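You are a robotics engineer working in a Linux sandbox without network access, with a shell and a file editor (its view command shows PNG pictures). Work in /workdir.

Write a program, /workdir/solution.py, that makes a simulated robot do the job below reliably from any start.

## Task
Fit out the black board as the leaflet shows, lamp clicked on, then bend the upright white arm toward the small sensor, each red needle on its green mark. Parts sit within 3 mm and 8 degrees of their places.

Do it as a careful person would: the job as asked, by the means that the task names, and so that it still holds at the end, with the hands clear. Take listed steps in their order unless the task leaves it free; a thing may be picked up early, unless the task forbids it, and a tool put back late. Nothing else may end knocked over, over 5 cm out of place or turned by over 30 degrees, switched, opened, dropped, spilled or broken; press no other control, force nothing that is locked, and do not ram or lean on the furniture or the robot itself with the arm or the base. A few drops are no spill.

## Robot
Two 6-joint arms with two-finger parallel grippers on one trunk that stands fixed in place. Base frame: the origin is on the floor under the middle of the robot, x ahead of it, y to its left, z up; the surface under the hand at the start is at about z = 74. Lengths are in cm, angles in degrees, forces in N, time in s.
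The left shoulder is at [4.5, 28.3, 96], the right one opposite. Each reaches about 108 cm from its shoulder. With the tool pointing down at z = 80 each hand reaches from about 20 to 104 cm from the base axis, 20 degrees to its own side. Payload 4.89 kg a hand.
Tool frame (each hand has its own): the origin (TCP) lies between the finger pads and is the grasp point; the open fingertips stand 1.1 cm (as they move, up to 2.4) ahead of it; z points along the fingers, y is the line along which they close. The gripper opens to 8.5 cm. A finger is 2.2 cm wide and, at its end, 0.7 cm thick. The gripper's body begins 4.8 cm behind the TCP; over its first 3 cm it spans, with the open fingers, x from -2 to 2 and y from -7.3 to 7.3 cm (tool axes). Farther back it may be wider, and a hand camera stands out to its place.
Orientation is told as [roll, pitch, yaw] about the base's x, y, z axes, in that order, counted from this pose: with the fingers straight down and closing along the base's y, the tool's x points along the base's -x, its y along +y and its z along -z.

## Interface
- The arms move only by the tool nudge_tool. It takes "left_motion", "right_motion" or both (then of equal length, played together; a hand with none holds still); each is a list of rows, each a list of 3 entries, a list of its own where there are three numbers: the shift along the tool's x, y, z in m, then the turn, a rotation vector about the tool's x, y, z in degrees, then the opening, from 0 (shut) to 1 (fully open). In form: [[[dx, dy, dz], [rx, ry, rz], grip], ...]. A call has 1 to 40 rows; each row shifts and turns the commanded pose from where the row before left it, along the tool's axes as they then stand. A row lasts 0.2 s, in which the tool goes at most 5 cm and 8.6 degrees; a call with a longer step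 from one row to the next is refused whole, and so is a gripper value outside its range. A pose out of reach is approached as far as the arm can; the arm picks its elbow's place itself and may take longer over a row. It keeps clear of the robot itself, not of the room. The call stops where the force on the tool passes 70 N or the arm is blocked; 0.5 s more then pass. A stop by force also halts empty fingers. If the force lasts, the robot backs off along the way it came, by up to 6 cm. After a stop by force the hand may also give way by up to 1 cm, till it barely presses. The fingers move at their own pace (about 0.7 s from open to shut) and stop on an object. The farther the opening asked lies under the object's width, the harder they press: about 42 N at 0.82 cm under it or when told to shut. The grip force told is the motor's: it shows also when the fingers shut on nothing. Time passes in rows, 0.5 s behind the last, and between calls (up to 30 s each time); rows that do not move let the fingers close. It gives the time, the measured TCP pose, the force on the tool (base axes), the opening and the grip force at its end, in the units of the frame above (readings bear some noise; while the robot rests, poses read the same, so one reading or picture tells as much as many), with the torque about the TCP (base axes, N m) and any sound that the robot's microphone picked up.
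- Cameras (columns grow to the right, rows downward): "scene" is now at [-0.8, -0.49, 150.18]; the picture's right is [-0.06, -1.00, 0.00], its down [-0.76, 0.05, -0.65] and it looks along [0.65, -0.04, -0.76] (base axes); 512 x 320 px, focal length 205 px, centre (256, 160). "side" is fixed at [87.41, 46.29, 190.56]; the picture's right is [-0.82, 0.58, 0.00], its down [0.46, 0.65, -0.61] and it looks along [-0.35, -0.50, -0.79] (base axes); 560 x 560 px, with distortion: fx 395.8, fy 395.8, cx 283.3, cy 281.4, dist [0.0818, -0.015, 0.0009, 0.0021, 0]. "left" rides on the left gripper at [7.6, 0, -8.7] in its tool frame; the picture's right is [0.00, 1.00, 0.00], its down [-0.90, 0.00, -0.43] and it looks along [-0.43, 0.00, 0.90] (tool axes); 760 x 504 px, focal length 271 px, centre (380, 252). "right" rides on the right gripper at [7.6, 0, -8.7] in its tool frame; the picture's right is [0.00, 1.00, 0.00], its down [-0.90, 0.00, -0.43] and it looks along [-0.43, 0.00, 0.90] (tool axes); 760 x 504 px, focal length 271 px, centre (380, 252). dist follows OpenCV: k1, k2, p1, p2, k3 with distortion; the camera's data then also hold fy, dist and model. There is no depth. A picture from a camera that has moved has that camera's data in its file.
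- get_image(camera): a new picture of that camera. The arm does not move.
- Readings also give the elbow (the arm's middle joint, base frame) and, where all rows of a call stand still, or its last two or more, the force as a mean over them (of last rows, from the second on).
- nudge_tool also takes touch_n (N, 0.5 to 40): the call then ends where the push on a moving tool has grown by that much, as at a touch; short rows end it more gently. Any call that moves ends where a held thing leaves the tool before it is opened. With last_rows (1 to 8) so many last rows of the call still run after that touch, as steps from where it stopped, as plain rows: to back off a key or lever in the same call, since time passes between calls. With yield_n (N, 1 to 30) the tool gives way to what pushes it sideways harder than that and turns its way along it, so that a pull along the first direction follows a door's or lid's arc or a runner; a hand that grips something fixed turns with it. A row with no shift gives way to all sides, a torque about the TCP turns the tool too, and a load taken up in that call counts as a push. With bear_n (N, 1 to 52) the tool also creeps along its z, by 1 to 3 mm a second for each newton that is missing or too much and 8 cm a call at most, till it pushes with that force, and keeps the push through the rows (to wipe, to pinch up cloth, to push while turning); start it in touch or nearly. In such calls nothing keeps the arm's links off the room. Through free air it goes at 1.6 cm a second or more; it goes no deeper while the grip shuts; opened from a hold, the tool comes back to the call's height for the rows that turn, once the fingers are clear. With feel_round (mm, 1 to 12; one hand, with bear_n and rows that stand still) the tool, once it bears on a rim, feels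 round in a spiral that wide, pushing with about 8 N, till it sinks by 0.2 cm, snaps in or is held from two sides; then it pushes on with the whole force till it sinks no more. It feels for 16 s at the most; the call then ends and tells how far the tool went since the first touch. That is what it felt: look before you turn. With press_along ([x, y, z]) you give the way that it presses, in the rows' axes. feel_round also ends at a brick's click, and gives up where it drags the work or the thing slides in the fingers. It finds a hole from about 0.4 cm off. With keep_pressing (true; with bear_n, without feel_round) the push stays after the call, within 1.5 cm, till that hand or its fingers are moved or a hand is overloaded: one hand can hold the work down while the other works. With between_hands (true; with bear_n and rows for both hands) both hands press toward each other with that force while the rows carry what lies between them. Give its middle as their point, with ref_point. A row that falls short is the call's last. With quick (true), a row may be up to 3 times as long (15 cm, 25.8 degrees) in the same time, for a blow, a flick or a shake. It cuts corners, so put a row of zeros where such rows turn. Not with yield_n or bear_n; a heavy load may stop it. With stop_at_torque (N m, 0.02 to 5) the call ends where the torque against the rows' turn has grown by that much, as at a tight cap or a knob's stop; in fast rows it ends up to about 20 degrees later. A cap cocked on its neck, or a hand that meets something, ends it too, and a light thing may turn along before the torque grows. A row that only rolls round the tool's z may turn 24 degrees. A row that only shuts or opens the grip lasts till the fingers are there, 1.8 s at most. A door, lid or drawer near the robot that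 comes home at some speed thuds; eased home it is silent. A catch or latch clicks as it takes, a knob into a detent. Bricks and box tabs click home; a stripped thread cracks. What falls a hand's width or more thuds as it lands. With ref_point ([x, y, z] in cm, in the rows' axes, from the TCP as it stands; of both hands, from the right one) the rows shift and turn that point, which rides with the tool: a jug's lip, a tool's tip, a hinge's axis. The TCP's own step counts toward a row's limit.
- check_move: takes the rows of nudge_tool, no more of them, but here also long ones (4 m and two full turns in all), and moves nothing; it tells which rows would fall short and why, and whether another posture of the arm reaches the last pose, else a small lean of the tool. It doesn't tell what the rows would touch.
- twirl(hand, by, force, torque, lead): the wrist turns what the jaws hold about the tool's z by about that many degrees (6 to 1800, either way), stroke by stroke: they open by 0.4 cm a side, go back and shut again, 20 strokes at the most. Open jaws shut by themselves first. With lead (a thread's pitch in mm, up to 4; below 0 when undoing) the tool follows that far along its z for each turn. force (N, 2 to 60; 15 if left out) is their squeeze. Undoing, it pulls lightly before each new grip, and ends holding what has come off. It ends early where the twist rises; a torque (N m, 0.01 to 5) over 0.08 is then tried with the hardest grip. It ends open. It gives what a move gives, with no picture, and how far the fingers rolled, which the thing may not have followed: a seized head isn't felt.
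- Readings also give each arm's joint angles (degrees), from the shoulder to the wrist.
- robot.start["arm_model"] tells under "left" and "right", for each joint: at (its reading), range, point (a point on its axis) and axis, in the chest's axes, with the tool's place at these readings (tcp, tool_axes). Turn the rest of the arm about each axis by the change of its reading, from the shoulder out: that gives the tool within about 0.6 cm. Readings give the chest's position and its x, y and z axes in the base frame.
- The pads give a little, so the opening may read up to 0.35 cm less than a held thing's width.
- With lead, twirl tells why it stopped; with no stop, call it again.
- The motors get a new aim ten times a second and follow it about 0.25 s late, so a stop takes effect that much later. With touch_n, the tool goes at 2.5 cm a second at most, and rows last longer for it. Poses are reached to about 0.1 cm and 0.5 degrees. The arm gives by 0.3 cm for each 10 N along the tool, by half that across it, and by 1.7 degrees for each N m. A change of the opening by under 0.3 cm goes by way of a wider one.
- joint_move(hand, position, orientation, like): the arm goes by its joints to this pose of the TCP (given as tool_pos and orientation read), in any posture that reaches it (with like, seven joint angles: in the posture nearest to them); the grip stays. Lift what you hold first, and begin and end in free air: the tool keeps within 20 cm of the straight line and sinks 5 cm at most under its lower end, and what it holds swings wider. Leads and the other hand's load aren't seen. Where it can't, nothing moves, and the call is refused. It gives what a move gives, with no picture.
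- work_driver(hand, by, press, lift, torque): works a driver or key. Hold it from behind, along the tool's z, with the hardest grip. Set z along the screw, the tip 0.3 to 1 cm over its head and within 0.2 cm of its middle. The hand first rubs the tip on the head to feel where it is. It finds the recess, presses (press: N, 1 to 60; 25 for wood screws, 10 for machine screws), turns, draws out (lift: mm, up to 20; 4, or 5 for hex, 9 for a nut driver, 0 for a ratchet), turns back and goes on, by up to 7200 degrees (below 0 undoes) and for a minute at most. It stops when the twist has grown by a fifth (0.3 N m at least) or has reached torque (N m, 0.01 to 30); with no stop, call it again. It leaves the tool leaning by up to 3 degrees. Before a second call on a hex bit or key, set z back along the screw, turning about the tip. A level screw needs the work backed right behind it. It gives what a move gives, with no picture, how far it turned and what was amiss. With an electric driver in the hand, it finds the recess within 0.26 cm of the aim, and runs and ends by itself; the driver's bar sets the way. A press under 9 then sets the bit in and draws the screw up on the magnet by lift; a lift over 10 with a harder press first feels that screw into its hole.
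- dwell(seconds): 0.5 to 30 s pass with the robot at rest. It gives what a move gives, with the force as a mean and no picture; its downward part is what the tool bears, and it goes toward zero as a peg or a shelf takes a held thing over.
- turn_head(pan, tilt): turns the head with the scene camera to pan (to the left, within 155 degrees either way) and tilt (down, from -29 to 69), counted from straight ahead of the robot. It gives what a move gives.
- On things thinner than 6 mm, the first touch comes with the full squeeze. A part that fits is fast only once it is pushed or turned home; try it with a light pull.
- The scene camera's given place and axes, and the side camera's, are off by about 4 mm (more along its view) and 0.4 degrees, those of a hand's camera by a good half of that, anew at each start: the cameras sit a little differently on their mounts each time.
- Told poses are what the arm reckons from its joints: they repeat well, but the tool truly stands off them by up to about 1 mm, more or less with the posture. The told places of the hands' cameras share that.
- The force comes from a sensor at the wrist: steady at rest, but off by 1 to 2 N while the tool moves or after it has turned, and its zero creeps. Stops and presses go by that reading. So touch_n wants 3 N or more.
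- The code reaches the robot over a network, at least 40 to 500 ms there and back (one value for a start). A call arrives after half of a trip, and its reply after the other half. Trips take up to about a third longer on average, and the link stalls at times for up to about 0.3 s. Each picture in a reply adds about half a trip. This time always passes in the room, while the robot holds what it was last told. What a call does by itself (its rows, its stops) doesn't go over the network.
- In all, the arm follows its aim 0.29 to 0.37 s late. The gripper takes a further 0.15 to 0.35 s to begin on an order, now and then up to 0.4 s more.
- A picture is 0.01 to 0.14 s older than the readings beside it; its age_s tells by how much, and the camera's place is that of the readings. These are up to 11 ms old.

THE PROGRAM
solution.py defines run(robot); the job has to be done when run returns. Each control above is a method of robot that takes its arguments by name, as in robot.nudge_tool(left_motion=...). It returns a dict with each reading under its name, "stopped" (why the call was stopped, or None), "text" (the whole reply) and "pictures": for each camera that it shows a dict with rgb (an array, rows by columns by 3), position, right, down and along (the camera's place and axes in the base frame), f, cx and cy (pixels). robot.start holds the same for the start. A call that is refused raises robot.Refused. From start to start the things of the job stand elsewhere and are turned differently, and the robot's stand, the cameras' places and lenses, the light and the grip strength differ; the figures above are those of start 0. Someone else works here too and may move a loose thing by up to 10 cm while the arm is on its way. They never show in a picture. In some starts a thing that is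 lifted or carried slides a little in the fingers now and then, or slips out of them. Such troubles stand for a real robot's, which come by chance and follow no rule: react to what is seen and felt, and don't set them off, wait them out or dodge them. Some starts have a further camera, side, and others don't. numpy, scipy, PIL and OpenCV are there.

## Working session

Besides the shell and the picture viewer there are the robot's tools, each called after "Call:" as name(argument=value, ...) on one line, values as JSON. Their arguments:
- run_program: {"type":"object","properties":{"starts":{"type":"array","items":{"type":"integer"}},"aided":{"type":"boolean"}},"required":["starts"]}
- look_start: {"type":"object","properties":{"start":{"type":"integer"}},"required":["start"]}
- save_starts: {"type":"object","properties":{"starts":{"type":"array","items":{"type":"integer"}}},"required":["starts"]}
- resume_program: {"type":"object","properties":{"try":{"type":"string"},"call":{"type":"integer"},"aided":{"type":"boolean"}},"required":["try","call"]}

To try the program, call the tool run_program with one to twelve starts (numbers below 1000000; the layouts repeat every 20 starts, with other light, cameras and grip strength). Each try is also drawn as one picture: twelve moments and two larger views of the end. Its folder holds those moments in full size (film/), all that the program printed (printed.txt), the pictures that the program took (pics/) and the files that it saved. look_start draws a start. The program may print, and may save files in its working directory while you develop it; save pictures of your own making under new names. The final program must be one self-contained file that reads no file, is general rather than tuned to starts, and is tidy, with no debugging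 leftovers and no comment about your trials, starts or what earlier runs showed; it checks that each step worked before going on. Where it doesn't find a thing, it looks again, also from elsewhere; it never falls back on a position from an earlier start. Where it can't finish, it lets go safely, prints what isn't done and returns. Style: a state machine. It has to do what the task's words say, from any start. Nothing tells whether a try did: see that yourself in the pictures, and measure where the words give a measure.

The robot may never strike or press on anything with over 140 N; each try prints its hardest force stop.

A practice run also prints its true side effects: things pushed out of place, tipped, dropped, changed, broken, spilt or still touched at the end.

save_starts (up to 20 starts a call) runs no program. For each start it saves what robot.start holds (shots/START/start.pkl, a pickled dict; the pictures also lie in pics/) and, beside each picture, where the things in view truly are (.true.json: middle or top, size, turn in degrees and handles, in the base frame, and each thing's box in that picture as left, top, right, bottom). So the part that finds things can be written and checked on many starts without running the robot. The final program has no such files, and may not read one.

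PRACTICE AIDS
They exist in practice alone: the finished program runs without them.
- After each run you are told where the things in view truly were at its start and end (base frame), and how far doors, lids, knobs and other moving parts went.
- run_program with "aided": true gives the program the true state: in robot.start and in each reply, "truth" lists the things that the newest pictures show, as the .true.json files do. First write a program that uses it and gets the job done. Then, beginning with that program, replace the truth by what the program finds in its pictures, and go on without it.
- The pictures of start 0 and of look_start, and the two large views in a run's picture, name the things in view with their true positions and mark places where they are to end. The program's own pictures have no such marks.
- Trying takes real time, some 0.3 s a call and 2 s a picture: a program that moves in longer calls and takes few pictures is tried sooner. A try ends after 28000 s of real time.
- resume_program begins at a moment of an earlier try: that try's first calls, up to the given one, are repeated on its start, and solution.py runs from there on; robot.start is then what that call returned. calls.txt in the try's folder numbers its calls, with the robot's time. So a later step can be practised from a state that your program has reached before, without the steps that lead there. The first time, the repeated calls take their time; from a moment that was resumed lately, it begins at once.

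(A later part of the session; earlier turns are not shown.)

Call:
run_program(starts=[30,41,42,46,49,50,51,53], aided=true)

```text
start 30: the program ran to its end; ended at 603 s after 290 calls; force stops 0; side effects: none; picture: runs/016_start30/film.png
truly, at the start (base frame, cm): battery pack middle [74.2, -19.3, 75.5], turned 4.0 degrees; sensor nest middle [67.6, 24.7, 75.2], turned 45.0 degrees; small target sensor middle [80.8, 34.9, 75.1], turned 144.0 degrees; warning lamp middle [60.3, -11.3, 76.1], turned 13.0 degrees; teaching arm elbow middle [79.0, -8.8, 100.2], turned to -0.0 degrees (shut -15.0, open 90.0); teaching arm wrist middle [79.0, -8.8, 108.7], turned to -0.0 degrees (shut -15.0, open 90.0); teaching arm shoulder middle [78.9, -8.8, 89.5], turned to 0.0 degrees (shut -15.0, open 60.0); teaching arm turret middle [78.8, -8.8, 82.2], turned to 0.0 degrees (shut -30.0, open 60.0); large setting master middle [58.1, 65.2, 75.8], turned -90.0 degrees
truly, at the end (base frame, cm): battery pack middle [66.7, -5.8, 77.0], turned -90.0 degrees; sensor nest middle [67.1, 11.9, 76.7], turned 90.0 degrees; small target sensor middle [67.1, 11.9, 78.4], turned -90.0 degrees; warning lamp middle [81.0, 15.5, 78.6], turned -79.0 degrees; large setting master middle [58.1, 65.2, 75.8], turned -90.0 degrees; vacuum manifold middle [61.5, -80.3, 74.6], turned -90.0 degrees; wrist adapter middle [61.5, -89.8, 77.5], turned -90.0 degrees
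truly, parts that move: teaching arm elbow turns from -15 (shut) to 90 (open) degrees: -0 at the start, -0 to 59.6 on the way, 59.6 at the end; teaching arm wrist turns from -15 (shut) to 90 (open) degrees: -0 at the start, -0 to 45.4 on the way, 45.4 at the end; teaching arm shoulder turns from -15 (shut) to 60 (open) degrees: 0 at the start, 0 to 46.7 on the way, 46.2 at the end; teaching arm turret turns from -30 (shut) to 60 (open) degrees: 0 at the start, 0 to 30.4 on the way, 30.1 at the end
CARRY: the right hand fell short: stopped in row 4 (right hand): the held thing left the tool; the commanded pose is now the measured one
CARRY: the right hand fell short: stopped in row 4 (right hand): the held thing left the tool; the commanded pose is now the measured one
CHECK_HOLD: there is no free spot for the battery
CARRY: the left hand fell short: stopped in row 6 (left hand): the held thing left the tool; the commanded pose is now the measured one
CARRY: the lamp has slipped
The board is fitted out and each needle is on its mark.

start 41: the program ran to its end; ended at 495 s after 243 calls; force stops 0; side effects: none; picture: runs/016_start41/film.png
truly, at the start (base frame, cm): battery pack middle [50.3, -3.0, 75.5], turned 94.0 degrees; sensor nest middle [59.0, 28.3, 75.2], turned -71.0 degrees; small target sensor middle [55.4, 15.3, 75.1], turned 144.0 degrees; warning lamp middle [49.4, -19.1, 76.1], turned -74.0 degrees; teaching arm elbow middle [69.0, -18.8, 100.2], turned to -0.0 degrees (shut -15.0, open 90.0); teaching arm wrist middle [69.0, -18.8, 108.7], turned to -0.0 degrees (shut -15.0, open 90.0); teaching arm shoulder middle [68.9, -18.8, 89.5], turned to 0.0 degrees (shut -15.0, open 60.0); teaching arm turret middle [68.8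, -18.8, 82.2], turned to 0.0 degrees (shut -30.0, open 60.0); large setting master middle [48.1, 55.2, 75.8], turned -90.0 degrees; blue tray middle [73.3, 63.7, 75.4], turned -90.0 degrees
truly, at the end (base frame, cm): battery pack middle [56.7, -15.8, 77.0], turned 90.0 degrees; sensor nest middle [57.1, 1.8, 76.7], turned -90.0 degrees; small target sensor middle [57.0, 1.8, 78.4], turned -90.0 degrees; warning lamp middle [71.0, 5.5, 78.6], turned -31.0 degrees; large setting master middle [48.1, 55.2, 75.8], turned -90.0 degrees; blue tray middle [73.3, 63.7, 75.4], turned -90.0 degrees; vacuum manifold middle [51.5, -90.3, 74.6], turned -90.0 degrees
truly, parts that move: teaching arm elbow turns from -15 (shut) to 90 (open) degrees: -0 at the start, -0 to 59.6 on the way, 59.6 at the end; teaching arm wrist turns from -15 (shut) to 90 (open) degrees: -0 at the start, -0 to 45.1 on the way, 45.1 at the end; teaching arm shoulder turns from -15 (shut) to 60 (open) degrees: 0 at the start, 0 to 46 on the way, 45.7 at the end; teaching arm turret turns from -30 (shut) to 60 (open) degrees: 0 at the start, -0.1 to 29.4 on the way, 28.7 at the end
CARRY: the left hand fell short: stopped in row 5 (left hand): the held thing left the tool; the commanded pose is now the measured one
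CARRY: the left hand fell short: stopped in row 6 (left hand): the held thing left the tool; the commanded pose is now the measured one
The board is fitted out and each needle is on its mark.

start 42: the program ran to its end; ended at 576 s after 294 calls; force stops 0; side effects: none; picture: runs/016_start42/film.png
truly, at the start (base frame, cm): battery pack middle [46.3, -14.3, 75.5], turned 44.0 degrees; sensor nest middle [46.5, 34.7, 75.2], turned 123.0 degrees; small target sensor middle [60.0, 38.6, 75.1], turned -98.0 degrees; warning lamp middle [42.5, -2.5, 76.1], turned 2.0 degrees; teaching arm elbow middle [64.0, -3.8, 100.2], turned to -0.0 degrees (shut -15.0, open 90.0); teaching arm wrist middle [64.0, -3.8, 108.7], turned to -0.0 degrees (shut -15.0, open 90.0); teaching arm shoulder middle [63.9, -3.8, 89.5], turned to 0.0 degrees (shut -15.0, open 60.0); teaching arm turret middle [63.9, -3.8, 82.2], turned to 0.0 degrees (shut -30.0, open 60.0); leaflet middle [79.8, 18.0, 87.3], turned -89.0 degrees; large setting master middle [43.1, 70.2, 75.8], turned -90.0 degrees
truly, at the end (base frame, cm): battery pack middle [51.7, -0.7, 77.0], turned -90.0 degrees; sensor nest middle [52.1, 16.8, 76.7], turned 90.0 degrees; small target sensor middle [52.1, 16.8, 78.4], turned 90.0 degrees; warning lamp middle [66.0, 20.5, 78.6], turned -170.0 degrees; large setting master middle [43.1, 70.2, 75.8], turned -90.0 degrees; vacuum manifold middle [46.5, -75.3, 74.6], turned -90.0 degrees; wrist adapter middle [46.5, -84.8, 77.5], turned -90.0 degrees; blue tray middle [68.3, 78.7, 75.4], turned -90.0 degrees
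truly, parts that move: teaching arm elbow turns from -15 (shut) to 90 (open) degrees: -0 at the start, -0 to 58.3 on the way, 58.1 at the end; teaching arm wrist turns from -15 (shut) to 90 (open) degrees: -0 at the start, -0 to 45 on the way, 45 at the end; teaching arm shoulder turns from -15 (shut) to 60 (open) degrees: 0 at the start, 0 to 47.1 on the way, 47.1 at the end; teaching arm turret turns from -30 (shut) to 60 (open) degrees: 0 at the start, 0 to 31.7 on the way, 31 at the end
CARRY: the right hand fell short: stopped in row 7 (right hand): the held thing left the tool; the commanded pose is now the measured one
ALIGN: the nest has slid in the fingers
CARRY: the left hand fell short: stopped in row 4 (left hand): the held thing left the tool; the commanded pose is now the measured one
CARRY: the left hand fell short: stopped in row 6 (left hand): the held thing left the tool; the commanded pose is now the measured one
GRASP: the lamp has moved
The board is fitted out and each needle is on its mark.

start 46: the program ran to its end; ended at 558 s after 251 calls; force stops 0; side effects: none; picture: runs/016_start46/film.png
truly, at the start (base frame, cm): battery pack middle [60.6, -19.2, 75.5], turned 28.0 degrees; sensor nest middle [48.7, 25.8, 75.2], turned -6.0 degrees; small target sensor middle [60.8, 41.1, 75.1], turned -7.0 degrees; warning lamp middle [46.8, 9.8, 76.1], turned -147.0 degrees; teaching arm wrist middle [69.0, -3.8, 108.7], turned to -0.0 degrees (shut -15.0, open 90.0); teaching arm elbow middle [69.0, -3.8, 100.2], turned to -0.0 degrees (shut -15.0, open 90.0); teaching arm shoulder middle [68.9, -3.8, 89.5], turned to 0.0 degrees (shut -15.0, open 60.0); teaching arm turret middle [68.9, -3.8, 82.2], turned to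 0.0 degrees (shut -30.0, open 60.0); large setting master middle [48.1, 70.2, 75.8], turned -90.0 degrees
truly, at the end (base frame, cm): battery pack middle [56.7, -0.7, 77.0], turned -90.0 degrees; sensor nest middle [57.1, 16.8, 76.7], turned -91.0 degrees; small target sensor middle [57.1, 16.8, 78.4], turned -91.0 degrees; warning lamp middle [71.0, 20.5, 78.6], turned -156.0 degrees; large setting master middle [48.1, 70.2, 75.8], turned -90.0 degrees; vacuum manifold middle [51.5, -75.3, 74.6], turned -90.0 degrees; wrist adapter middle [51.5, -84.8, 77.5], turned -90.0 degrees; blue tray middle [73.3, 78.7, 75.4], turned -90.0 degrees
truly, parts that move: teaching arm wrist turns from -15 (shut) to 90 (open) degrees: -0 at the start, -0 to 45.1 on the way, 45.1 at the end; teaching arm elbow turns from -15 (shut) to 90 (open) degrees: -0 at the start, -0 to 59.6 on the way, 59.6 at the end; teaching arm shoulder turns from -15 (shut) to 60 (open) degrees: 0 at the start, 0 to 47 on the way, 46.4 at the end; teaching arm turret turns from -30 (shut) to 60 (open) degrees: 0 at the start, 0 to 30.7 on the way, 29.8 at the end
CARRY: the right hand fell short: stopped in row 5 (right hand): the held thing left the tool; the commanded pose is now the measured one
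CARRY: the left hand fell short: stopped in row 3 (left hand): the held thing left the tool; the commanded pose is now the measured one
CARRY: the sensor has slipped
ALIGN: the lamp has slid in the fingers
The board is fitted out and each needle is on its mark.

start 49: the program ran to its end; ended at 575 s after 256 calls; force stops 0; side effects: none; picture: runs/016_start49/film.png
truly, at the start (base frame, cm): battery pack middle [64.0, -44.0, 75.5], turned 127.0 degrees; sensor nest middle [58.5, 20.0, 75.2], turned 82.0 degrees; small target sensor middle [68.0, 17.3, 75.1], turned 37.0 degrees; warning lamp middle [49.3, -10.9, 76.1], turned 91.0 degrees; teaching arm wrist middle [69.0, -18.8, 108.7], turned to -0.0 degrees (shut -15.0, open 90.0); teaching arm elbow middle [69.0, -18.8, 100.2], turned to -0.0 degrees (shut -15.0, open 90.0); teaching arm shoulder middle [68.9, -18.8, 89.5], turned to 0.0 degrees (shut -15.0, open 60.0); teaching arm turret middle [68.8, -18.8, 82.2], turned to 0.0 degrees (shut -30.0, open 60.0)
truly, at the end (base frame, cm): battery pack middle [56.7, -15.8, 77.0], turned -90.0 degrees; sensor nest middle [57.1, 1.9, 76.7], turned 90.0 degrees; small target sensor middle [57.1, 1.9, 78.4], turned 90.0 degrees; warning lamp middle [71.0, 5.5, 78.6], turned 81.0 degrees; large setting master middle [48.1, 55.2, 75.8], turned -90.0 degrees; blue tray middle [73.3, 63.7, 75.4], turned -90.0 degrees; vacuum manifold middle [51.5, -90.3, 74.6], turned -90.0 degrees
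truly, parts that move: teaching arm wrist turns from -15 (shut) to 90 (open) degrees: -0 at the start, -0 to 45.2 on the way, 45.2 at the end; teaching arm elbow turns from -15 (shut) to 90 (open) degrees: -0 at the start, -0 to 59.3 on the way, 59.3 at the end; teaching arm shoulder turns from -15 (shut) to 60 (open) degrees: 0 at the start, 0 to 46.1 on the way, 46 at the end; teaching arm turret turns from -30 (shut) to 60 (open) degrees: 0 at the start, 0 to 29.6 on the way, 28.7 at the end
CARRY: the right hand fell short: stopped in row 3 (right hand): the held thing left the tool; the commanded pose is now the measured one
CARRY: the nest has slipped
CARRY: the left hand fell short: stopped in row 9 (left hand): the force on the tool changed by as much as was asked; the commanded pose now lies on the row's line, as far along as the tool got
CARRY: the left hand fell short: stopped in row 2 (left hand): the force on the tool changed by as much as was asked; the commanded pose now lies on the row's line, as far along as the tool got
CARRY: the left hand fell short: stopped in row 3 (left hand): the held thing left the tool; the commanded pose is now the measured one
The board is fitted out and each needle is on its mark.

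start 50: the program ran to its end; ended at 518 s after 219 calls; force stops 0; side effects: none; picture: runs/016_start50/film.png
truly, at the start (base frame, cm): battery pack middle [74.2, -19.3, 75.5], turned 4.0 degrees; sensor nest middle [67.6, 24.7, 75.2], turned 45.0 degrees; small target sensor middle [80.8, 34.9, 75.1], turned 144.0 degrees; warning lamp middle [60.3, -11.3, 76.1], turned 13.0 degrees; teaching arm wrist middle [79.0, -8.8, 108.7], turned to -0.0 degrees (shut -15.0, open 90.0); teaching arm elbow middle [79.0, -8.8, 100.2], turned to -0.0 degrees (shut -15.0, open 90.0); teaching arm shoulder middle [78.9, -8.8, 89.5], turned to 0.0 degrees (shut -15.0, open 60.0); teaching arm turret middle [78.8, -8.8, 82.2], turned to 0.0 degrees (shut -30.0, open 60.0); large setting master middle [58.1, 65.2, 75.8], turned -90.0 degrees
truly, at the end (base frame, cm): battery pack middle [66.7, -5.7, 77.0], turned -90.0 degrees; sensor nest middle [67.1, 11.8, 76.7], turned 90.0 degrees; small target sensor middle [67.0, 11.9, 78.4], turned 90.0 degrees; warning lamp middle [81.0, 15.5, 78.6], turned -1.0 degrees; large setting master middle [58.1, 65.2, 75.8], turned -90.0 degrees; vacuum manifold middle [61.5, -80.3, 74.6], turned -90.0 degrees; wrist adapter middle [61.5, -89.8, 77.5], turned -90.0 degrees
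truly, parts that move: teaching arm wrist turns from -15 (shut) to 90 (open) degrees: -0 at the start, -0 to 44.6 on the way, 44.6 at the end; teaching arm elbow turns from -15 (shut) to 90 (open) degrees: -0 at the start, -0 to 61.3 on the way, 61.3 at the end; teaching arm shoulder turns from -15 (shut) to 60 (open) degrees: 0 at the start, 0 to 47.7 on the way, 46.4 at the end; teaching arm turret turns from -30 (shut) to 60 (open) degrees: 0 at the start, -0.1 to 30.8 on the way, 29.8 at the end
CARRY: the right hand fell short: stopped in row 5 (right hand): the held thing left the tool; the commanded pose is now the measured one
CARRY: the sensor has slipped
CARRY: the left hand fell short: stopped in row 7 (left hand): the force on the tool changed by as much as was asked; the commanded pose now lies on the row's line, as far along as the tool got
The board is fitted out and each needle is on its mark.

start 51: the program ran to its end; ended at 529 s after 268 calls; force stops 0; side effects: none; picture: runs/016_start51/film.png
truly, at the start (base frame, cm): battery pack middle [47.3, -3.7, 75.5], turned -106.0 degrees; sensor nest middle [47.4, 33.9, 75.2], turned -143.0 degrees; small target sensor middle [72.5, 27.9, 75.1], turned 113.0 degrees; warning lamp middle [63.2, -17.6, 76.1], turned -151.0 degrees; teaching arm elbow middle [69.0, -3.8, 100.2], turned to -0.0 degrees (shut -15.0, open 90.0); teaching arm wrist middle [69.0, -3.8, 108.7], turned to -0.0 degrees (shut -15.0, open 90.0); teaching arm shoulder middle [68.9, -3.8, 89.5], turned to 0.0 degrees (shut -15.0, open 60.0); teaching arm turret middle [68.9, -3.8, 82.2], turned to 0.0 degrees (shut -30.0, open 60.0); leaflet middle [91.6, 37.9, 87.3], turned -83.0 degrees
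truly, at the end (base frame, cm): battery pack middle [56.7, -0.8, 77.0], turned -90.0 degrees; sensor nest middle [57.1, 16.8, 76.7], turned -90.0 degrees; small target sensor middle [57.2, 16.9, 78.4], turned -90.0 degrees; warning lamp middle [71.0, 20.5, 78.6], turned -157.0 degrees; large setting master middle [48.1, 70.2, 75.8], turned -90.0 degrees; vacuum manifold middle [51.5, -75.3, 74.6], turned -90.0 degrees; wrist adapter middle [51.5, -84.8, 77.5], turned -90.0 degrees; blue tray middle [73.3, 78.7, 75.4], turned -90.0 degrees
truly, parts that move: teaching arm elbow turns from -15 (shut) to 90 (open) degrees: -0 at the start, -0 to 60.6 on the way, 60.6 at the end; teaching arm wrist turns from -15 (shut) to 90 (open) degrees: -0 at the start, -0 to 44.3 on the way, 44.2 at the end; teaching arm shoulder turns from -15 (shut) to 60 (open) degrees: 0 at the start, 0 to 47.6 on the way, 46.6 at the end; teaching arm turret turns from -30 (shut) to 60 (open) degrees: 0 at the start, 0 to 30.3 on the way, 30.1 at the end
CARRY: the left hand fell short: stopped in row 7 (left hand): the held thing left the tool; the commanded pose is now the measured one
CARRY: the left hand fell short: stopped in row 4 (left hand): the force on the tool changed by as much as was asked; the commanded pose now lies on the row's line, as far along as the tool got
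The board is fitted out and each needle is on its mark.

start 53: the program ran to its end; ended at 654 s after 273 calls; force stops 0; side effects: none; picture: runs/016_start53/film.png
truly, at the start (base frame, cm): battery pack middle [81.4, -1.2, 75.5], turned -5.0 degrees; sensor nest middle [45.7, 26.8, 75.2], turned -164.0 degrees; small target sensor middle [69.3, 43.9, 75.1], turned 29.0 degrees; warning lamp middle [48.6, -6.6, 76.1], turned -21.0 degrees; teaching arm wrist middle [69.0, 1.2, 108.7], turned to -0.0 degrees (shut -15.0, open 90.0); teaching arm elbow middle [69.0, 1.2, 100.2], turned to -0.0 degrees (shut -15.0, open 90.0); teaching arm shoulder middle [68.9, 1.2, 89.5], turned to 0.0 degrees (shut -15.0, open 60.0); teaching arm turret middle [68.9, 1.2, 82.2], turned to 0.0 degrees (shut -30.0, open 60.0)
truly, at the end (base frame, cm): battery pack middle [56.7, 4.2, 77.0], turned 91.0 degrees; sensor nest middle [57.1, 21.9, 76.7], turned -90.0 degrees; small target sensor middle [57.1, 21.8, 78.4], turned 90.0 degrees; warning lamp middle [71.0, 25.5, 78.6], turned -31.0 degrees; vacuum manifold middle [51.5, -70.3, 74.6], turned -90.0 degrees; large setting master middle [48.1, 75.2, 75.8], turned -90.0 degrees; wrist adapter middle [51.5, -79.8, 77.5], turned -90.0 degrees; teaching arm wrist middle [59.6, 17.8, 87.1], turned to 43.7 degrees (shut -15.0, open 90.0)
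truly, parts that move: teaching arm wrist turns from -15 (shut) to 90 (open) degrees: -0 at the start, -0 to 43.7 on the way, 43.7 at the end; teaching arm elbow turns from -15 (shut) to 90 (open) degrees: -0 at the start, -0 to 62.3 on the way, 62.3 at the end; teaching arm shoulder turns from -15 (shut) to 60 (open) degrees: 0 at the start, -0.3 to 46.7 on the way, 45.6 at the end; teaching arm turret turns from -30 (shut) to 60 (open) degrees: 0 at the start, -0.3 to 29.9 on the way, 29.5 at the end
CARRY: the right hand fell short: stopped in row 5 (right hand): the held thing left the tool; the commanded pose is now the measured one
CHECK_HOLD: the right hand fell short: stopped in row 3 (right hand): the held thing left the tool; the commanded pose is now the measured one
CARRY: the right hand has no free way
CARRY: the right hand has no free way
CARRY: the right hand has no free way
CARRY: the left hand fell short: stopped in row 7 (left hand): the held thing left the tool; the commanded pose is now the measured one
The board is fitted out and each needle is on its mark.
```

```bash
cd /workdir/dev; wc -l src/*.py; cat build.sh; cat src/a_model.py
```

```text
  225 src/a_model.py
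  400 src/b_vision.py
  306 src/c_robot.py
  585 src/d_job.py
   58 src/z_dev.py
 1574 total
#!/bin/bash
cd /workdir/dev; cat src/[a-y]_*.py > core.py
if [ "$1" = final ]; then cp core.py ../solution.py; else cat core.py src/z_dev.py $1 > ../solution.py; fi
python3 -m py_compile ../solution.py
"""Fit out the teaching arm's board, then bend the arm until each needle is on its mark.

The order is the leaflet's: battery, nest, sensor, lamp, turret, shoulder, elbow, wrist.
Lengths are in cm, angles in degrees, forces in N. A pose is a 4 x 4 matrix.
"""
import itertools
import re
from collections import Counter
from dataclasses import dataclass
from enum import Enum, auto

import cv2
import numpy as np
from scipy.optimize import least_squares
from scipy.spatial.transform import Rotation


class Trouble(Exception):
    """A step did not work."""


# ---------------------------------------------------------------- poses

X, Y, Z = np.eye(3)
DOWN = np.diag([-1.0, 1.0, -1.0, 1.0])      # the tool at zero roll, pitch and yaw
inv, norm = np.linalg.inv, np.linalg.norm


def motion(step):
    """The pose given by a shift and a rotation vector."""
    pose = np.eye(4)
    pose[:3, :3] = cv2.Rodrigues(np.radians(np.asarray(step[3:], float)))[0]
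    pose[:3, 3] = step[:3]
    return pose


def shift(x, y, z):
    return motion([x, y, z, 0, 0, 0])


def turn(axis, angle):
    return motion([0, 0, 0, *(angle * axis)])


def step_between(a, b):
    """Shift and rotation vector from pose a to pose b, in a's axes."""
    change = inv(a) @ b
    return np.r_[change[:3, 3], Rotation.from_matrix(change[:3, :3]).as_rotvec(degrees=True)]


def near(a, b, distance, angle):
    step = step_between(a, b)
    return norm(step[:3]) <= distance and norm(step[3:]) <= angle


def place(pose, points):
    return np.asarray(points, float) @ pose[:3, :3].T + pose[:3, 3]


def moved_to(pose, position):
    return shift(*(position - pose[:3, 3])) @ pose


def raised(pose, height):
    return shift(0, 0, height) @ pose


def backed(tool, distance):
    return tool @ shift(0, 0, -distance)


def heading(vector):
    return np.degrees(np.arctan2(vector[1], vector[0]))


def lean(pose):
    """The angle between a pose's z axis and straight up."""
    return np.degrees(np.arccos(np.clip(pose[2, 2], -1, 1)))


def line(a, b, distance, angle):
    """Evenly spaced poses after a, up to b, no farther apart than given."""
    step = step_between(a, b)
    count = int(max(norm(step[:3]) / distance, norm(step[3:]) / angle)) + 1
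    return [a @ motion(step * (i + 1) / count) for i in range(count)]


def lattice(xs, ys, zs):
    return np.array(list(itertools.product(xs, ys, zs)), float)


def ring(radius, x, z):
    angles = np.linspace(0, 2 * np.pi, 24, endpoint=False)
    return np.c_[x + radius * np.cos(angles), radius * np.sin(angles), np.full(24, z)]


CORNERS = lattice(*[(-1, 1)] * 3)


def bevelled_box(size, bevel):
    return np.vstack([CORNERS * (np.array(size) / 2 - bevel * (1 - axis)) for axis in (X, Y, Z)])


# ---------------------------------------------------------------- the kit

# The board's frame: origin in the middle of its top, x away from the robot, y to the left.
BOARD_SIZE = np.array([23.0, 35.0, 1.5])
BOARD_HOLES = lattice(np.arange(-4, 5) * 2.5, np.arange(-6.5, 7) * 2.5, [0.03])
TURRET = shift(5.5, -10.5, 4.8)
FITTINGS = (                                # middle and size
    ((-6.8, -7.5, 0.62), (3.9, 6.9, 1.25)),         # battery bay
    ((-6.4, 10.1, 0.55), (0.9, 4.3, 1.1)),          # the nest's pins
    ((7.5, 13.75, 0.5), (3.0, 3.0, 1.0)),           # lamp socket
    ((7.5, 13.75, 1.5), (1.1, 1.1, 1.0)),           # its stud
    ((5.5, -10.5, 2.5), (8.8, 8.8, 5.0)),           # the teaching arm's pedestal
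)
LEAFLET_WIDTH, LEAFLET_SLANT, LEAFLET_LEAN = 42.0, 28.2, 20.0
TABLE_HEIGHT = 74.0


@dataclass(frozen=True, eq=False)
class Part:
    """A loose part. Its frame: origin in the middle, x along its length, z up."""
    name: str
    size: tuple
    seat: np.ndarray        # where it belongs, in the board's frame
    entry: float            # how far it sinks from the rim of its seat
    depths: tuple           # how far the fingertips may pass its middle, the best first
    hues: tuple             # its colour: hues from, to
    saturation: float       # and the least saturation
    patches: tuple          # convex patches of it: points, and RGB weights that are high on them
    seam: tuple = ()        # a line along it that tells which way is up: y, z, and its face's roll
    dark: bool = False      # its colour shows on its top alone
    round: bool = False


def seat_at(x, y, z):
    return shift(x, y, z) @ turn(Z, 90)


GREEN, AMBER, RED, PALE = (-0.6, 1, -0.4), (0.8, 0.2, -1), (1, -0.6, -0.4), (0.3, 0.3, 0.3)
LAMP_DOME = ((1.43, -0.95), (1.43, 0.9), (1.33, 1.35), (1.08, 1.73), (0.7, 1.98), (0.2, 2.1))

BATTERY = Part(
    "battery", (6.0, 3.0, 3.0), seat_at(-6.8, -7.5, 1.5), entry=1.25, depths=(0.5, -0.1, -0.75),
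    hues=(138, 178), saturation=0.19, patches=((bevelled_box((5.93, 2.92, 3.0), 0.08), GREEN),),
    seam=(-1.48, 0.6, 90))
NEST = Part(
    "nest", (5.6, 3.8, 2.5), seat_at(-6.4, 10.1, 1.25), entry=1.1, depths=(0.75, 0.1, -0.5),
    hues=(10, 31), saturation=0.48, patches=((bevelled_box((5.6, 3.8, 2.5), 0.06), AMBER),),
    seam=(1.25, 1.25, 0))
SENSOR = Part(
    "sensor", (4.4, 2.4, 2.2), seat_at(-6.4, 10.1, 2.9), entry=0.7, depths=(0.1, -0.12, -0.35, -0.6),
    hues=(-35, 9), saturation=0.2,
    patches=((ring(0.53, -0.8, 1.12), RED), (ring(0.53, 0.8, 1.12), RED),
             (lattice((-1.9, 1.9), (-0.97, 0.97), [1.1]), PALE)),
    seam=(0.4, 1.1, 0), dark=True)
LAMP = Part(
    "lamp", (3.0, 3.0, 4.2), seat_at(7.5, 13.75, 3.1), entry=1.0, depths=(1.5, 0.55, 0.25, -0.1),
    hues=(31, 58), saturation=0.22, patches=((np.vstack([ring(r, 0, z) for r, z in LAMP_DOME]), AMBER),),
    round=True)
PARTS = (BATTERY, NEST, SENSOR, LAMP)


def in_seat(part, pose):
    """Whether a pose on the board is the part's seat, either way round."""
    return any(near(pose @ turn(Z, yaw), part.seat, 0.25, 6) for yaw in range(0, 360, 5 if part.round else 180))


@dataclass(frozen=True, eq=False)
class Joint:
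    """A joint of the teaching arm, with the link that it turns (along z in the link's frame)."""
    name: str
    rise: float             # from the joint before it
    axis: np.ndarray
    dial: np.ndarray        # in the joint's unturned frame: x to the zero, z out of the face
    radius: float           # of the dial's black face
    boxes: tuple            # the link's shape: middle and size
    width: float            # of the link between the fingers
    holds: tuple            # poses of the tool on the link, the best first
    lag: float              # by which the link stays behind the hand that leads it


def upright_dial(depth):
    return shift(-depth, 0, 0) @ turn(Y, -90)


def holds_from_front(height):
    return tuple(backed(shift(0, 0, height) @ turn(Y, -pitch) @ DOWN, 0.5) for pitch in (55, 62, 50))


def holds_from_back(height, rolls):
    return tuple(backed(shift(0, 0, height) @ turn(X, roll) @ turn(Z, yaw) @ DOWN, 0.5)
                 for roll in rolls for yaw in (-90, 90))


JOINTS = (
    Joint("turret", 0.0, Z, turn(Z, 180), 4.2,
          (((0, 0, 3.4), (5.6, 5.2, 6.8)),), 3.3, holds_from_front(9.8), 0.0),
    Joint("shoulder", 4.2, -X, upright_dial(2.8), 2.38,
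          (((0, 0, 5.0), (3.8, 3.3, 10.0)), ((-0.2, 0, 11.5), (4.4, 4.2, 4.2))),
          3.3, holds_from_front(5.6), 1.4),
    Joint("elbow", 11.5, -X, upright_dial(2.07), 2.19,
          (((0, 0, 4.5), (2.4, 3.0, 9.0)), ((-0.2, 0, 10.0), (3.1, 3.7, 3.7))),
          2.4, holds_from_back(5.2, (75, 90, 60)), 0.8),
    Joint("wrist", 10.0, -X, upright_dial(1.35), 1.79,
          (((0, 0, 3.7), (2.6, 2.6, 3.4)), ((0, 0, 6.8), (1.0, 1.0, 2.8))),
          2.35, holds_from_back(4.9, (110, 100, 120)), 0.5),
)
DIAL_TICK = 15
BALL, BALL_RADIUS = shift(0, 0, 7.8) @ upright_dial(0), 0.55      # the red tip of the last link


def link_pose(board, angles, index):
    """The frame of the link that the joint with this index turns."""
    pose = board @ TURRET
    for joint, angle in zip(JOINTS[:index + 1], angles):
        pose = pose @ shift(0, 0, joint.rise) @ turn(joint.axis, angle)
    return pose


def dial_pose(board, angles, index):
    return link_pose(board, [*angles[:index], 0], index) @ JOINTS[index].dial
```

```bash
cd /workdir/dev; cat src/b_vision.py
```

```text
# ---------------------------------------------------------------- seeing

class Picture:
    """A picture with its camera's pose; mount corrects the pose that the robot tells."""

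    def __init__(self, shot, mount=np.eye(4)):
        self.rgb = np.asarray(shot["rgb"], np.float32)
        self.grey = self.rgb.mean(axis=2)
        self.hsv = cv2.cvtColor(cv2.GaussianBlur(self.rgb, (0, 0), 0.8), cv2.COLOR_RGB2HSV)
        self.focal = shot["f"]
        self.centre = np.array([shot["cx"], shot["cy"]]) - 0.5
        self.told = shift(*shot["position"])
        axes = np.array([shot["right"], shot["down"], shot["along"]]).T
        self.told[:3, :3] = Rotation.from_matrix(axes).as_matrix()
        self.pose = self.told @ mount

    @property
    def eye(self):
        return self.pose[:3, 3]

    def project(self, points):
        seen = (points - self.eye) @ self.pose[:3, :3]
        return seen[..., :2] / np.maximum(seen[..., 2:], 0.1) * self.focal + self.centre

    def ray(self, pixel):
        ray = self.pose[:3, :3] @ np.r_[(pixel - self.centre) / self.focal, 1]
        return ray / norm(ray)

    def point_at_height(self, pixel, height):
        ray = self.ray(pixel)
        return self.eye + ray * (height - self.eye[2]) / min(ray[2], -0.01)

    def scale(self, point):
        """Pixels to the cm at a point."""
        return self.focal / np.maximum((point - self.eye) @ self.pose[:3, 2], 1.0)

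    def flat(self, image, plane, reach, scale):
        """The image as it falls on the square round a pose: columns along x, rows along y."""
        ticks = np.arange(-round(reach * scale), round(reach * scale) + 1) / scale
        xs, ys = np.meshgrid(ticks, ticks)
        return sample(image, self.project(place(plane, np.dstack([xs, ys, 0 * xs]))))

    def coloured(self, hues, saturation):
        hue, strength, value = cv2.split(self.hsv)
        return ((hue - hues[0]) % 360 < hues[1] - hues[0]) & (strength > saturation) & (value > 45)


def sample(image, pixels):
    return cv2.remap(image, pixels.astype(np.float32), None, cv2.INTER_CUBIC)


def plane_grid(reach, scale):
    """The x and y of each pixel of Picture.flat."""
    ticks = np.arange(-round(reach * scale), round(reach * scale) + 1) / scale
    return np.meshgrid(ticks, ticks)


def best_match(image, pattern, scale, method=cv2.TM_CCOEFF_NORMED):
    """How well a pattern fits, and where: x and y from the middle of a flat image."""
    scores = cv2.matchTemplate(image, pattern.astype(np.float32), method)
    row, column = np.add(np.unravel_index(scores[1:-1, 1:-1].argmax(), np.subtract(scores.shape, 2)), 1)

    def summit(before, at, after):
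        return np.clip(0.5 * (before - after) / min(before - 2 * at + after, -1e-9), -1, 1)

    spot = np.array([column + summit(*scores[row, column - 1:column + 2]),
                     row + summit(*scores[row - 1:row + 2, column])])
    return scores[row, column], (spot - (len(scores) - 1) / 2) / scale


def search_plane(picture, image, pattern, around, reach, yaws, scale):
    """The score (1 is perfect) and pose of a level pattern of weights in an image of -1 to 1."""
    found = []
    for yaw in yaws:
        plane = around @ turn(Z, yaw)
        flat = picture.flat(image.astype(np.float32), plane, reach + len(pattern) // 2 / scale, scale)
        score, spot = best_match(flat, pattern / np.abs(pattern).sum(), scale, cv2.TM_CCORR)
        found.append((score, plane @ shift(*spot, 0)))
    return max(found, key=lambda item: item[0])


def find_board(picture, around, reach, yaws, scale):
    """The board's pose, from its dark top on the lighter table, or None."""
    xs, ys = plane_grid(BOARD_SIZE[1] / 2 + 3, scale)
    outside = np.maximum(np.abs(xs) - BOARD_SIZE[0] / 2, np.abs(ys) - BOARD_SIZE[1] / 2)
    pattern = np.sign(-outside) * (np.abs(outside) < 3)
    light = np.percentile(picture.grey, 70)
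    darkness = np.clip((0.62 - picture.grey / light) * 8, -1, 1)
    score, pose = search_plane(picture, darkness, pattern, around, reach, yaws, scale)
    return pose if score > 0.5 else None


def find_leaflet(picture, board):
    """The pose of the middle of the leaflet's front foot, where white hides the blue, or None."""
    xs, ys = plane_grid(LEAFLET_WIDTH / 2 + 6, 2)
    beyond = np.abs(ys) - LEAFLET_WIDTH / 2
    pattern = (1.0 * ((beyond < 0) & (xs > 0) & (xs < 4)) - ((beyond < 0) & (xs < 0) & (xs > -4))
               - 2.0 * ((beyond > 0) & (xs > 0) & (xs < 3)))
    light = picture.grey > 0.6 * np.percentile(picture.grey, 70)
    blue = (picture.rgb[..., 2] - picture.rgb[..., 0]) / (picture.grey + 1)
    table = np.percentile(picture.flat(blue, board, 25, 1), 70)
    white = np.where(light, np.clip((0.45 - blue / table) * 4, -1, 1), -0.3)
    around = board @ shift(22, 12, -BOARD_SIZE[2])
    score, pose = search_plane(picture, white, pattern, around, 32, range(-30, 31, 2), 2)
    return pose if score > 0.4 else None


def find_holes(picture, board, reach):
    """The board's holes that show: their points on the board and their pixels."""
    radii = np.hypot(*plane_grid(0.6, 20))
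    pattern = cv2.GaussianBlur(1.0 * (radii < 0.31) - 2.0 * (radii < 0.25), (0, 0), 1.2)
    points, pixels = [], []
    for hole in BOARD_HOLES:
        flat = picture.flat(picture.grey, board @ shift(*hole), 0.6 + reach, 20)
        score, spot = best_match(flat, pattern, 20)
        if score > 0.6 and flat.min() > 0:
            points.append(hole)
            pixels.append(picture.project(place(board, hole + [*spot, 0])))
    return np.reshape(points, (-1, 3)), np.reshape(pixels, (-1, 2))


def board_in(picture, board, reach=0.4):
    """The board's exact pose as this one picture shows it."""
    points, pixels = find_holes(picture, board, reach)

    def misses(step):
        return picture.project(place(board @ motion(step), points)) - pixels

    step = least_squares(lambda step: np.r_[misses(step).ravel(), 0.5 * step], np.zeros(6),
                         loss="soft_l1", f_scale=0.2).x
    if np.sum(norm(misses(step), axis=1) < 0.7) < 12:
        raise Trouble("the board's holes do not show")
    return board @ motion(step)


def calibrate_camera(pictures, board):
    """The correction of a hand camera's mount, and the board's pose, from the board's holes."""
    holes = [find_holes(picture, board_in(picture, board, 1.0), 0.2) for picture in pictures]

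    def unpack(values):
        return motion(values[:6]), board @ motion([*values[6:9], 0, 0, values[9]])

    def misses(values):
        mount, pose = unpack(values)
        rows = [values[:6]]
        for picture, (points, pixels) in zip(pictures, holes):
            picture.pose = picture.told @ mount
            rows.append((picture.project(place(pose, points)) - pixels).ravel())
        return np.concatenate(rows)

    values = least_squares(misses, np.zeros(10), loss="soft_l1", f_scale=0.5).x
    if np.median(np.abs(misses(values))) > 0.8:
        raise Trouble("the views of the board do not agree")
    return unpack(values)


def outline_edges(picture, part, pose, reach):
    """Points on a part's outlines, the outward normals, the edges seen there and their contrast."""
    found = []
    offsets = np.arange(-reach - 1, reach + 1.1, 0.25)
    for points, weights in part.patches:
        corners = picture.project(place(pose, points))
        order = cv2.convexHull(corners.astype(np.float32), returnPoints=False).ravel()
        order = np.r_[order, order[0]]
        sides = np.diff(corners[order], axis=0)
        run = np.r_[0, np.cumsum(norm(sides, axis=1) + 1e-9)]
        stops = (np.arange(80) + 0.5) / 80 * run[-1]
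        spots = np.column_stack([np.interp(stops, run, column) for column in points[order].T])
        normals = (sides / np.diff(run)[:, None])[np.searchsorted(run, stops) - 1, ::-1] * [1, -1]
        if part.round and place(inv(pose), picture.eye)[2] < points[0, 2]:
            spots[np.isclose(spots[:, 2], points[0, 2]), :2] *= -1      # its foot hides the far rim
        pixels = picture.project(place(pose, spots))
        profile = sample(picture.rgb, pixels[:, None] + offsets[:, None] * normals[:, None]) @ weights
        drop = cv2.GaussianBlur(profile[:, :-8] - profile[:, 8:], (9, 1), 2)
        edges = pixels + offsets[4 + drop.argmax(axis=1), None] * normals
        found.append((spots, normals, edges, drop.max(axis=1)))
    return [np.concatenate(column) for column in zip(*found)]


RESTING = np.array([2, 2, 1e-3, 1e-3, 1e-3, 20])        # play of a part along and about its axes
GRIPPED = np.array([1.0, 1, 1, 1, 1, 1])
SWUNG = np.array([1.0, 1, 1, 8, 8, 1])
LOOSE = np.array([2, 2, 2, 30, 30, 30])


def fit_part(pictures, part, pose, play, reaches=(0.5, 0.3, 0.15, 0.12)):
    """Draw a part's outlines onto the edges in the pictures: its pose, and the share that fits."""
    step = np.zeros(6)
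    if part.round:
        play = play * [1, 1, 1, 1, 1, 1e-4]
    for reach in reaches:
        scales = [picture.scale(pose[:3, 3]) for picture in pictures]
        seen = [outline_edges(picture, part, pose @ motion(step), max(reach * scale, 2))
                for picture, scale in zip(pictures, scales)]
        clear = np.concatenate([contrast > 5 for *_, contrast in seen])

        def misses(step):
            return np.concatenate([
                np.sum((picture.project(place(pose @ motion(step), spots)) - edges) * normals, axis=1)
                / (0.5 + 0.04 * scale)
                for picture, scale, (spots, normals, edges, _) in zip(pictures, scales, seen)])

        for _ in range(4):
            miss = misses(step)
            slopes = np.column_stack([(misses(step + 0.01 * unit) - miss) / 0.01 for unit in np.eye(6)])
            weighted = slopes.T * clear / (1 + (miss / (6 * reach)) ** 2)
            step -= np.linalg.solve(weighted @ slopes + np.diag(play ** -2.0),
                                    weighted @ miss + step / play ** 2)
    return pose @ motion(step), np.mean(clear & (np.abs(misses(step)) < 1.2))


def find_held(picture, part, tool, held):
    """A gripped part's pose in the tool's frame, though it slid or swung between the pads, or None."""
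    pose, share = fit_part([picture], part, tool @ held, GRIPPED)
    if share < 0.8:
        pads = shift(0, 0, 1.5)
        guesses = [tool @ pads @ turn(Y, swing) @ shift(0, 0, slide) @ inv(pads) @ held
                   for swing in range(-60, 61, 15) for slide in (0, 0.7, 1.4, 2.1)]
        fits = [fit_part([picture], part, guess, SWUNG) for guess in guesses]
        pose, share = max([(pose, share), *((pose, share - 0.15) for pose, share in fits)],
                          key=lambda item: item[1])
    return inv(tool) @ pose if share > 0.55 else None


COMPASS = ring(1, 0, 0)[:, :2]


def extents(pixels):
    """The middle of a set of pixels, and how far it reaches from there in each direction."""
    reach = (pixels @ COMPASS.T).max(axis=-2)
    middle = 2 * reach @ COMPASS / len(COMPASS)
    return middle, reach - middle @ COMPASS.T


def coloured_points(part):
    return np.vstack([points for points, weights in part.patches if weights != PALE])


def coloured_middle(part):
    points = coloured_points(part)
    return (points.min(axis=0) + points.max(axis=0)) / 2


def blobs(picture, part):
    """The extents of each region, or group of spots, that has a part's colour."""
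    mask = picture.coloured(part.hues, part.saturation).astype(np.uint8)
    mask = cv2.morphologyEx(mask, cv2.MORPH_OPEN, np.ones((3, 3)))
    spots = sum(weights != PALE for _, weights in part.patches)
    if spots == 1:
        mask = cv2.morphologyEx(mask, cv2.MORPH_CLOSE, np.ones((5, 5)))
    outlines = cv2.findContours(mask, cv2.RETR_EXTERNAL, cv2.CHAIN_APPROX_SIMPLE)[0]
    outlines = sorted(outlines, key=cv2.contourArea)[-12:]
    return [extents(np.vstack(group)[:, 0]) for group in itertools.combinations(outlines, spots)]


def floor_under(board, point):
    """The height of the board or the table, whichever is under a point."""
    on_board = np.all(np.abs(place(inv(board), point)[:2]) < BOARD_SIZE[:2] / 2)
    return board[2, 3] - (0 if on_board else BOARD_SIZE[2])


def find_upright(picture, part, board):
    """The pose of a part that stands upright on the table or on the board, or None."""
    points, middle = coloured_points(part), coloured_middle(part)
    found = []
    for pixel, reach in blobs(picture, part):
        for floor in (board[2, 3], board[2, 3] - BOARD_SIZE[2]):
            centre = picture.point_at_height(pixel, floor + part.size[2] / 2 + middle[2]) - middle
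            if floor_under(board, centre) != floor or picture.scale(centre) < 4.5:
                continue
            poses = [shift(*centre) @ turn(Z, yaw) for yaw in range(0, 180, 6)]
            misfit = [np.abs(extents(picture.project(place(pose, points)))[1] - reach).mean()
                      for pose in poses]
            if min(misfit) < 0.25 * reach.mean():
                found.append(fit_part([picture], part, poses[np.argmin(misfit)], RESTING))
    pose, share = max(found, key=lambda item: item[1], default=(None, 0))
    return pose if share > 0.75 else None


def right_way_up(pictures, part, pose, pivot=(0, 0, 0)):
    """The pose, rolled about the pivot so that the outline stays and the seams show best."""
    if not part.seam:
        return pose
    y, z, roll = part.seam
    strip = lattice(np.linspace(-1.5, 1.5, 15), np.linspace(-0.2, 0.2, 9), [0]).reshape(15, 9, 3)

    def evidence(pose):
        total = 0.0
        for picture, yaw in itertools.product(pictures, (0, 180)):
            face = pose @ turn(Z, yaw) @ shift(0, y, z) @ turn(X, roll)
            sight = place(inv(face), picture.eye)
            if sight[2] > 0.3 * norm(sight):
                profile = sample(picture.grey, picture.project(place(face, strip))).mean(axis=0)
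                total += min(np.ptp(profile), 25) - 10
        return total

    rolls = range(0, 360, 90 if abs(part.size[1] - part.size[2]) < 0.5 and not any(pivot) else 180)
    return max((pose @ shift(*pivot) @ turn(X, roll) @ inv(shift(*pivot)) for roll in rolls),
               key=lambda pose: evidence(pose) + 0.1 * pose[2, 2])


def colour_spots(pictures, part, board):
    """The spots at which several pictures show a part's colour, the best first, with their blobs."""
    size = norm(coloured_points(part) - coloured_middle(part), axis=1).max()
    seen = [(picture, *blob) for picture in pictures for blob in blobs(picture, part)]
    spots = np.array([picture.point_at_height(pixel, board[2, 3] + height)
                      for picture, pixel, _ in seen for height in np.arange(-0.6, 5.5, 0.2)])
    votes = np.array([
        np.maximum(1 - norm(picture.project(spots) - pixel, axis=1) / picture.scale(spots) / 0.7, 0)
        * (np.abs(reach.max() / picture.scale(spots) / size - 0.9) < 0.35)
        for picture, pixel, reach in seen])
    for _ in range(min(len(seen), 3)):
        best = votes.sum(axis=0).argmax()
        agreeing = list(itertools.compress(seen, votes[:, best]))
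        votes[votes[:, best] > 0] = 0
        if len({picture for picture, *_ in agreeing}) > 1:
            yield spots[best], agreeing


def find_fallen(pictures, part, board):
    """The pose of a part that lies in any way, from its colour in several pictures, or None."""
    points = coloured_points(part) - coloured_middle(part)
    turns = Rotation.random(1500, random_state=0).as_matrix()
    for spot, agreeing in colour_spots(pictures, part, board):
        views = list({picture: None for picture, *_ in agreeing})
        clouds = spot + points @ turns.transpose(0, 2, 1)
        misfit = sum(np.minimum(np.abs(extents(picture.project(clouds))[1] / reach - 1).mean(axis=1), 0.25)
                     for picture, _, reach in agreeing)
        likely = turns[np.argsort(misfit)[np.arange(7) ** 3]]
        guesses = [motion([*spot, *rotation]) @ turn(X, roll) @ shift(*-coloured_middle(part))
                   for rotation in Rotation.from_matrix(likely).as_rotvec(degrees=True) for roll in (0, 180)]
        for keep in (3, 1, 1):
            fits = sorted((fit_part(views, part, guess, LOOSE, (0.8, 0.6, 0.3, 0.12)) for guess in guesses),
                          key=lambda item: -item[1])
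            guesses = [pose for pose, _ in fits[:keep]]
        if fits[0][1] > 0.65:
            return right_way_up(pictures, part, guesses[0], coloured_middle(part))
    return None


def find_dark_box(pictures, part, board, spot):
    """The pose of a dark part that lies flat near a spot, from its upper face's edges, or None."""
    scale, reach, height = 8, 14, np.mean(part.size[1:])
    half_length, half_width = round(part.size[0] * scale / 2), round(height * scale / 2)
    found = []
    for floor, yaw in itertools.product((board[2, 3], board[2, 3] - BOARD_SIZE[2]), range(0, 180, 5)):
        plane = shift(*spot[:2], floor + height) @ turn(Z, yaw)
        flats = np.array([picture.flat(picture.hsv, plane, reach, scale)[..., 2] for picture in pictures])
        slopes = np.abs(np.gradient(np.log(np.maximum(flats, 20)), axis=(1, 2)))
        lengthwise = np.subtract(*np.minimum(slopes / 0.05, 1).mean(axis=1))
        sides, ends = cv2.blur(lengthwise, (2 * half_length - 3, 1)), cv2.blur(-lengthwise, (1, 2 * half_width - 3))
        score = np.min([np.roll(sides, way * half_width, 0) for way in (-1, 1)]
                       + [np.roll(ends, way * half_length, 1) for way in (-1, 1)], axis=0)
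        row, column = np.unravel_index(score.argmax(), score.shape)
        pose = plane @ shift(column / scale - reach, row / scale - reach, -height / 2)
        colour = np.median([sample(picture.hsv, picture.project(pose[None, None, :3, 3])) for picture in pictures], axis=0)
        if floor_under(board, pose[:3, 3]) == floor and colour[0, 0, 1] < 0.3:
            found.append((score.max(), pose))
    score, pose = max(found, key=lambda item: item[0], default=(0, None))
    return right_way_up(pictures, part, pose) if score > 0.22 else None


def levelled(part, pose, board):
    """A part's pose, set upright on its floor if it nearly is; a round part is spun till its y is level."""
    if lean(pose) < 4:
        x, y, z = pose[:3, 3]
        standing = floor_under(board, pose[:3, 3]) + part.size[2] / 2
        return shift(x, y, standing if abs(z - standing) < 0.35 else z) @ turn(Z, 0 if part.round else heading(pose[:3, 0]))
    if part.round:
        return shift(*pose[:3, 3]) @ turn(Z, heading(pose[:3, 2])) @ turn(Y, lean(pose))
    return pose


def centre_disc(picture, image, plane, radius):
    """A pose, moved in its plane onto the nearby disc that is high in the image."""
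    radii = np.hypot(*plane_grid(radius + 0.15, 20))
    flat = picture.flat(image.astype(np.float32), plane, radius + 2, 20)
    score, spot = best_match(flat, np.clip((radius - radii) * 10, -1, 1), 20)
    if score < 0.45:
        raise Trouble("the teaching arm does not show where it should")
    return plane @ shift(*spot, 0)


def centre_dial(picture, dial, radius):
    return centre_disc(picture, -picture.rgb.min(axis=2), dial, radius)


def pointer_angle(picture, dial, radius, weights):
    """The angle of the red needle or of the green mark: the middle between its two sides."""
    angles = np.arange(-60, 150, 0.25)
    rays = np.c_[np.cos(np.radians(angles)), np.sin(np.radians(angles)), 0 * angles]
    points = np.linspace(0.72, 0.92, 8)[:, None, None] * radius * rays
    colour = (sample(picture.rgb, picture.project(place(dial, points))) @ weights).mean(axis=0)
    colour -= np.median(colour)
    if colour.max() < 8:
        raise Trouble("a needle or its mark does not show")
    strong = angles[(colour > 0.4 * colour.max()) & (np.abs(angles - angles[colour.argmax()]) < 18)]
    return (strong[0] + strong[-1]) / 2
```

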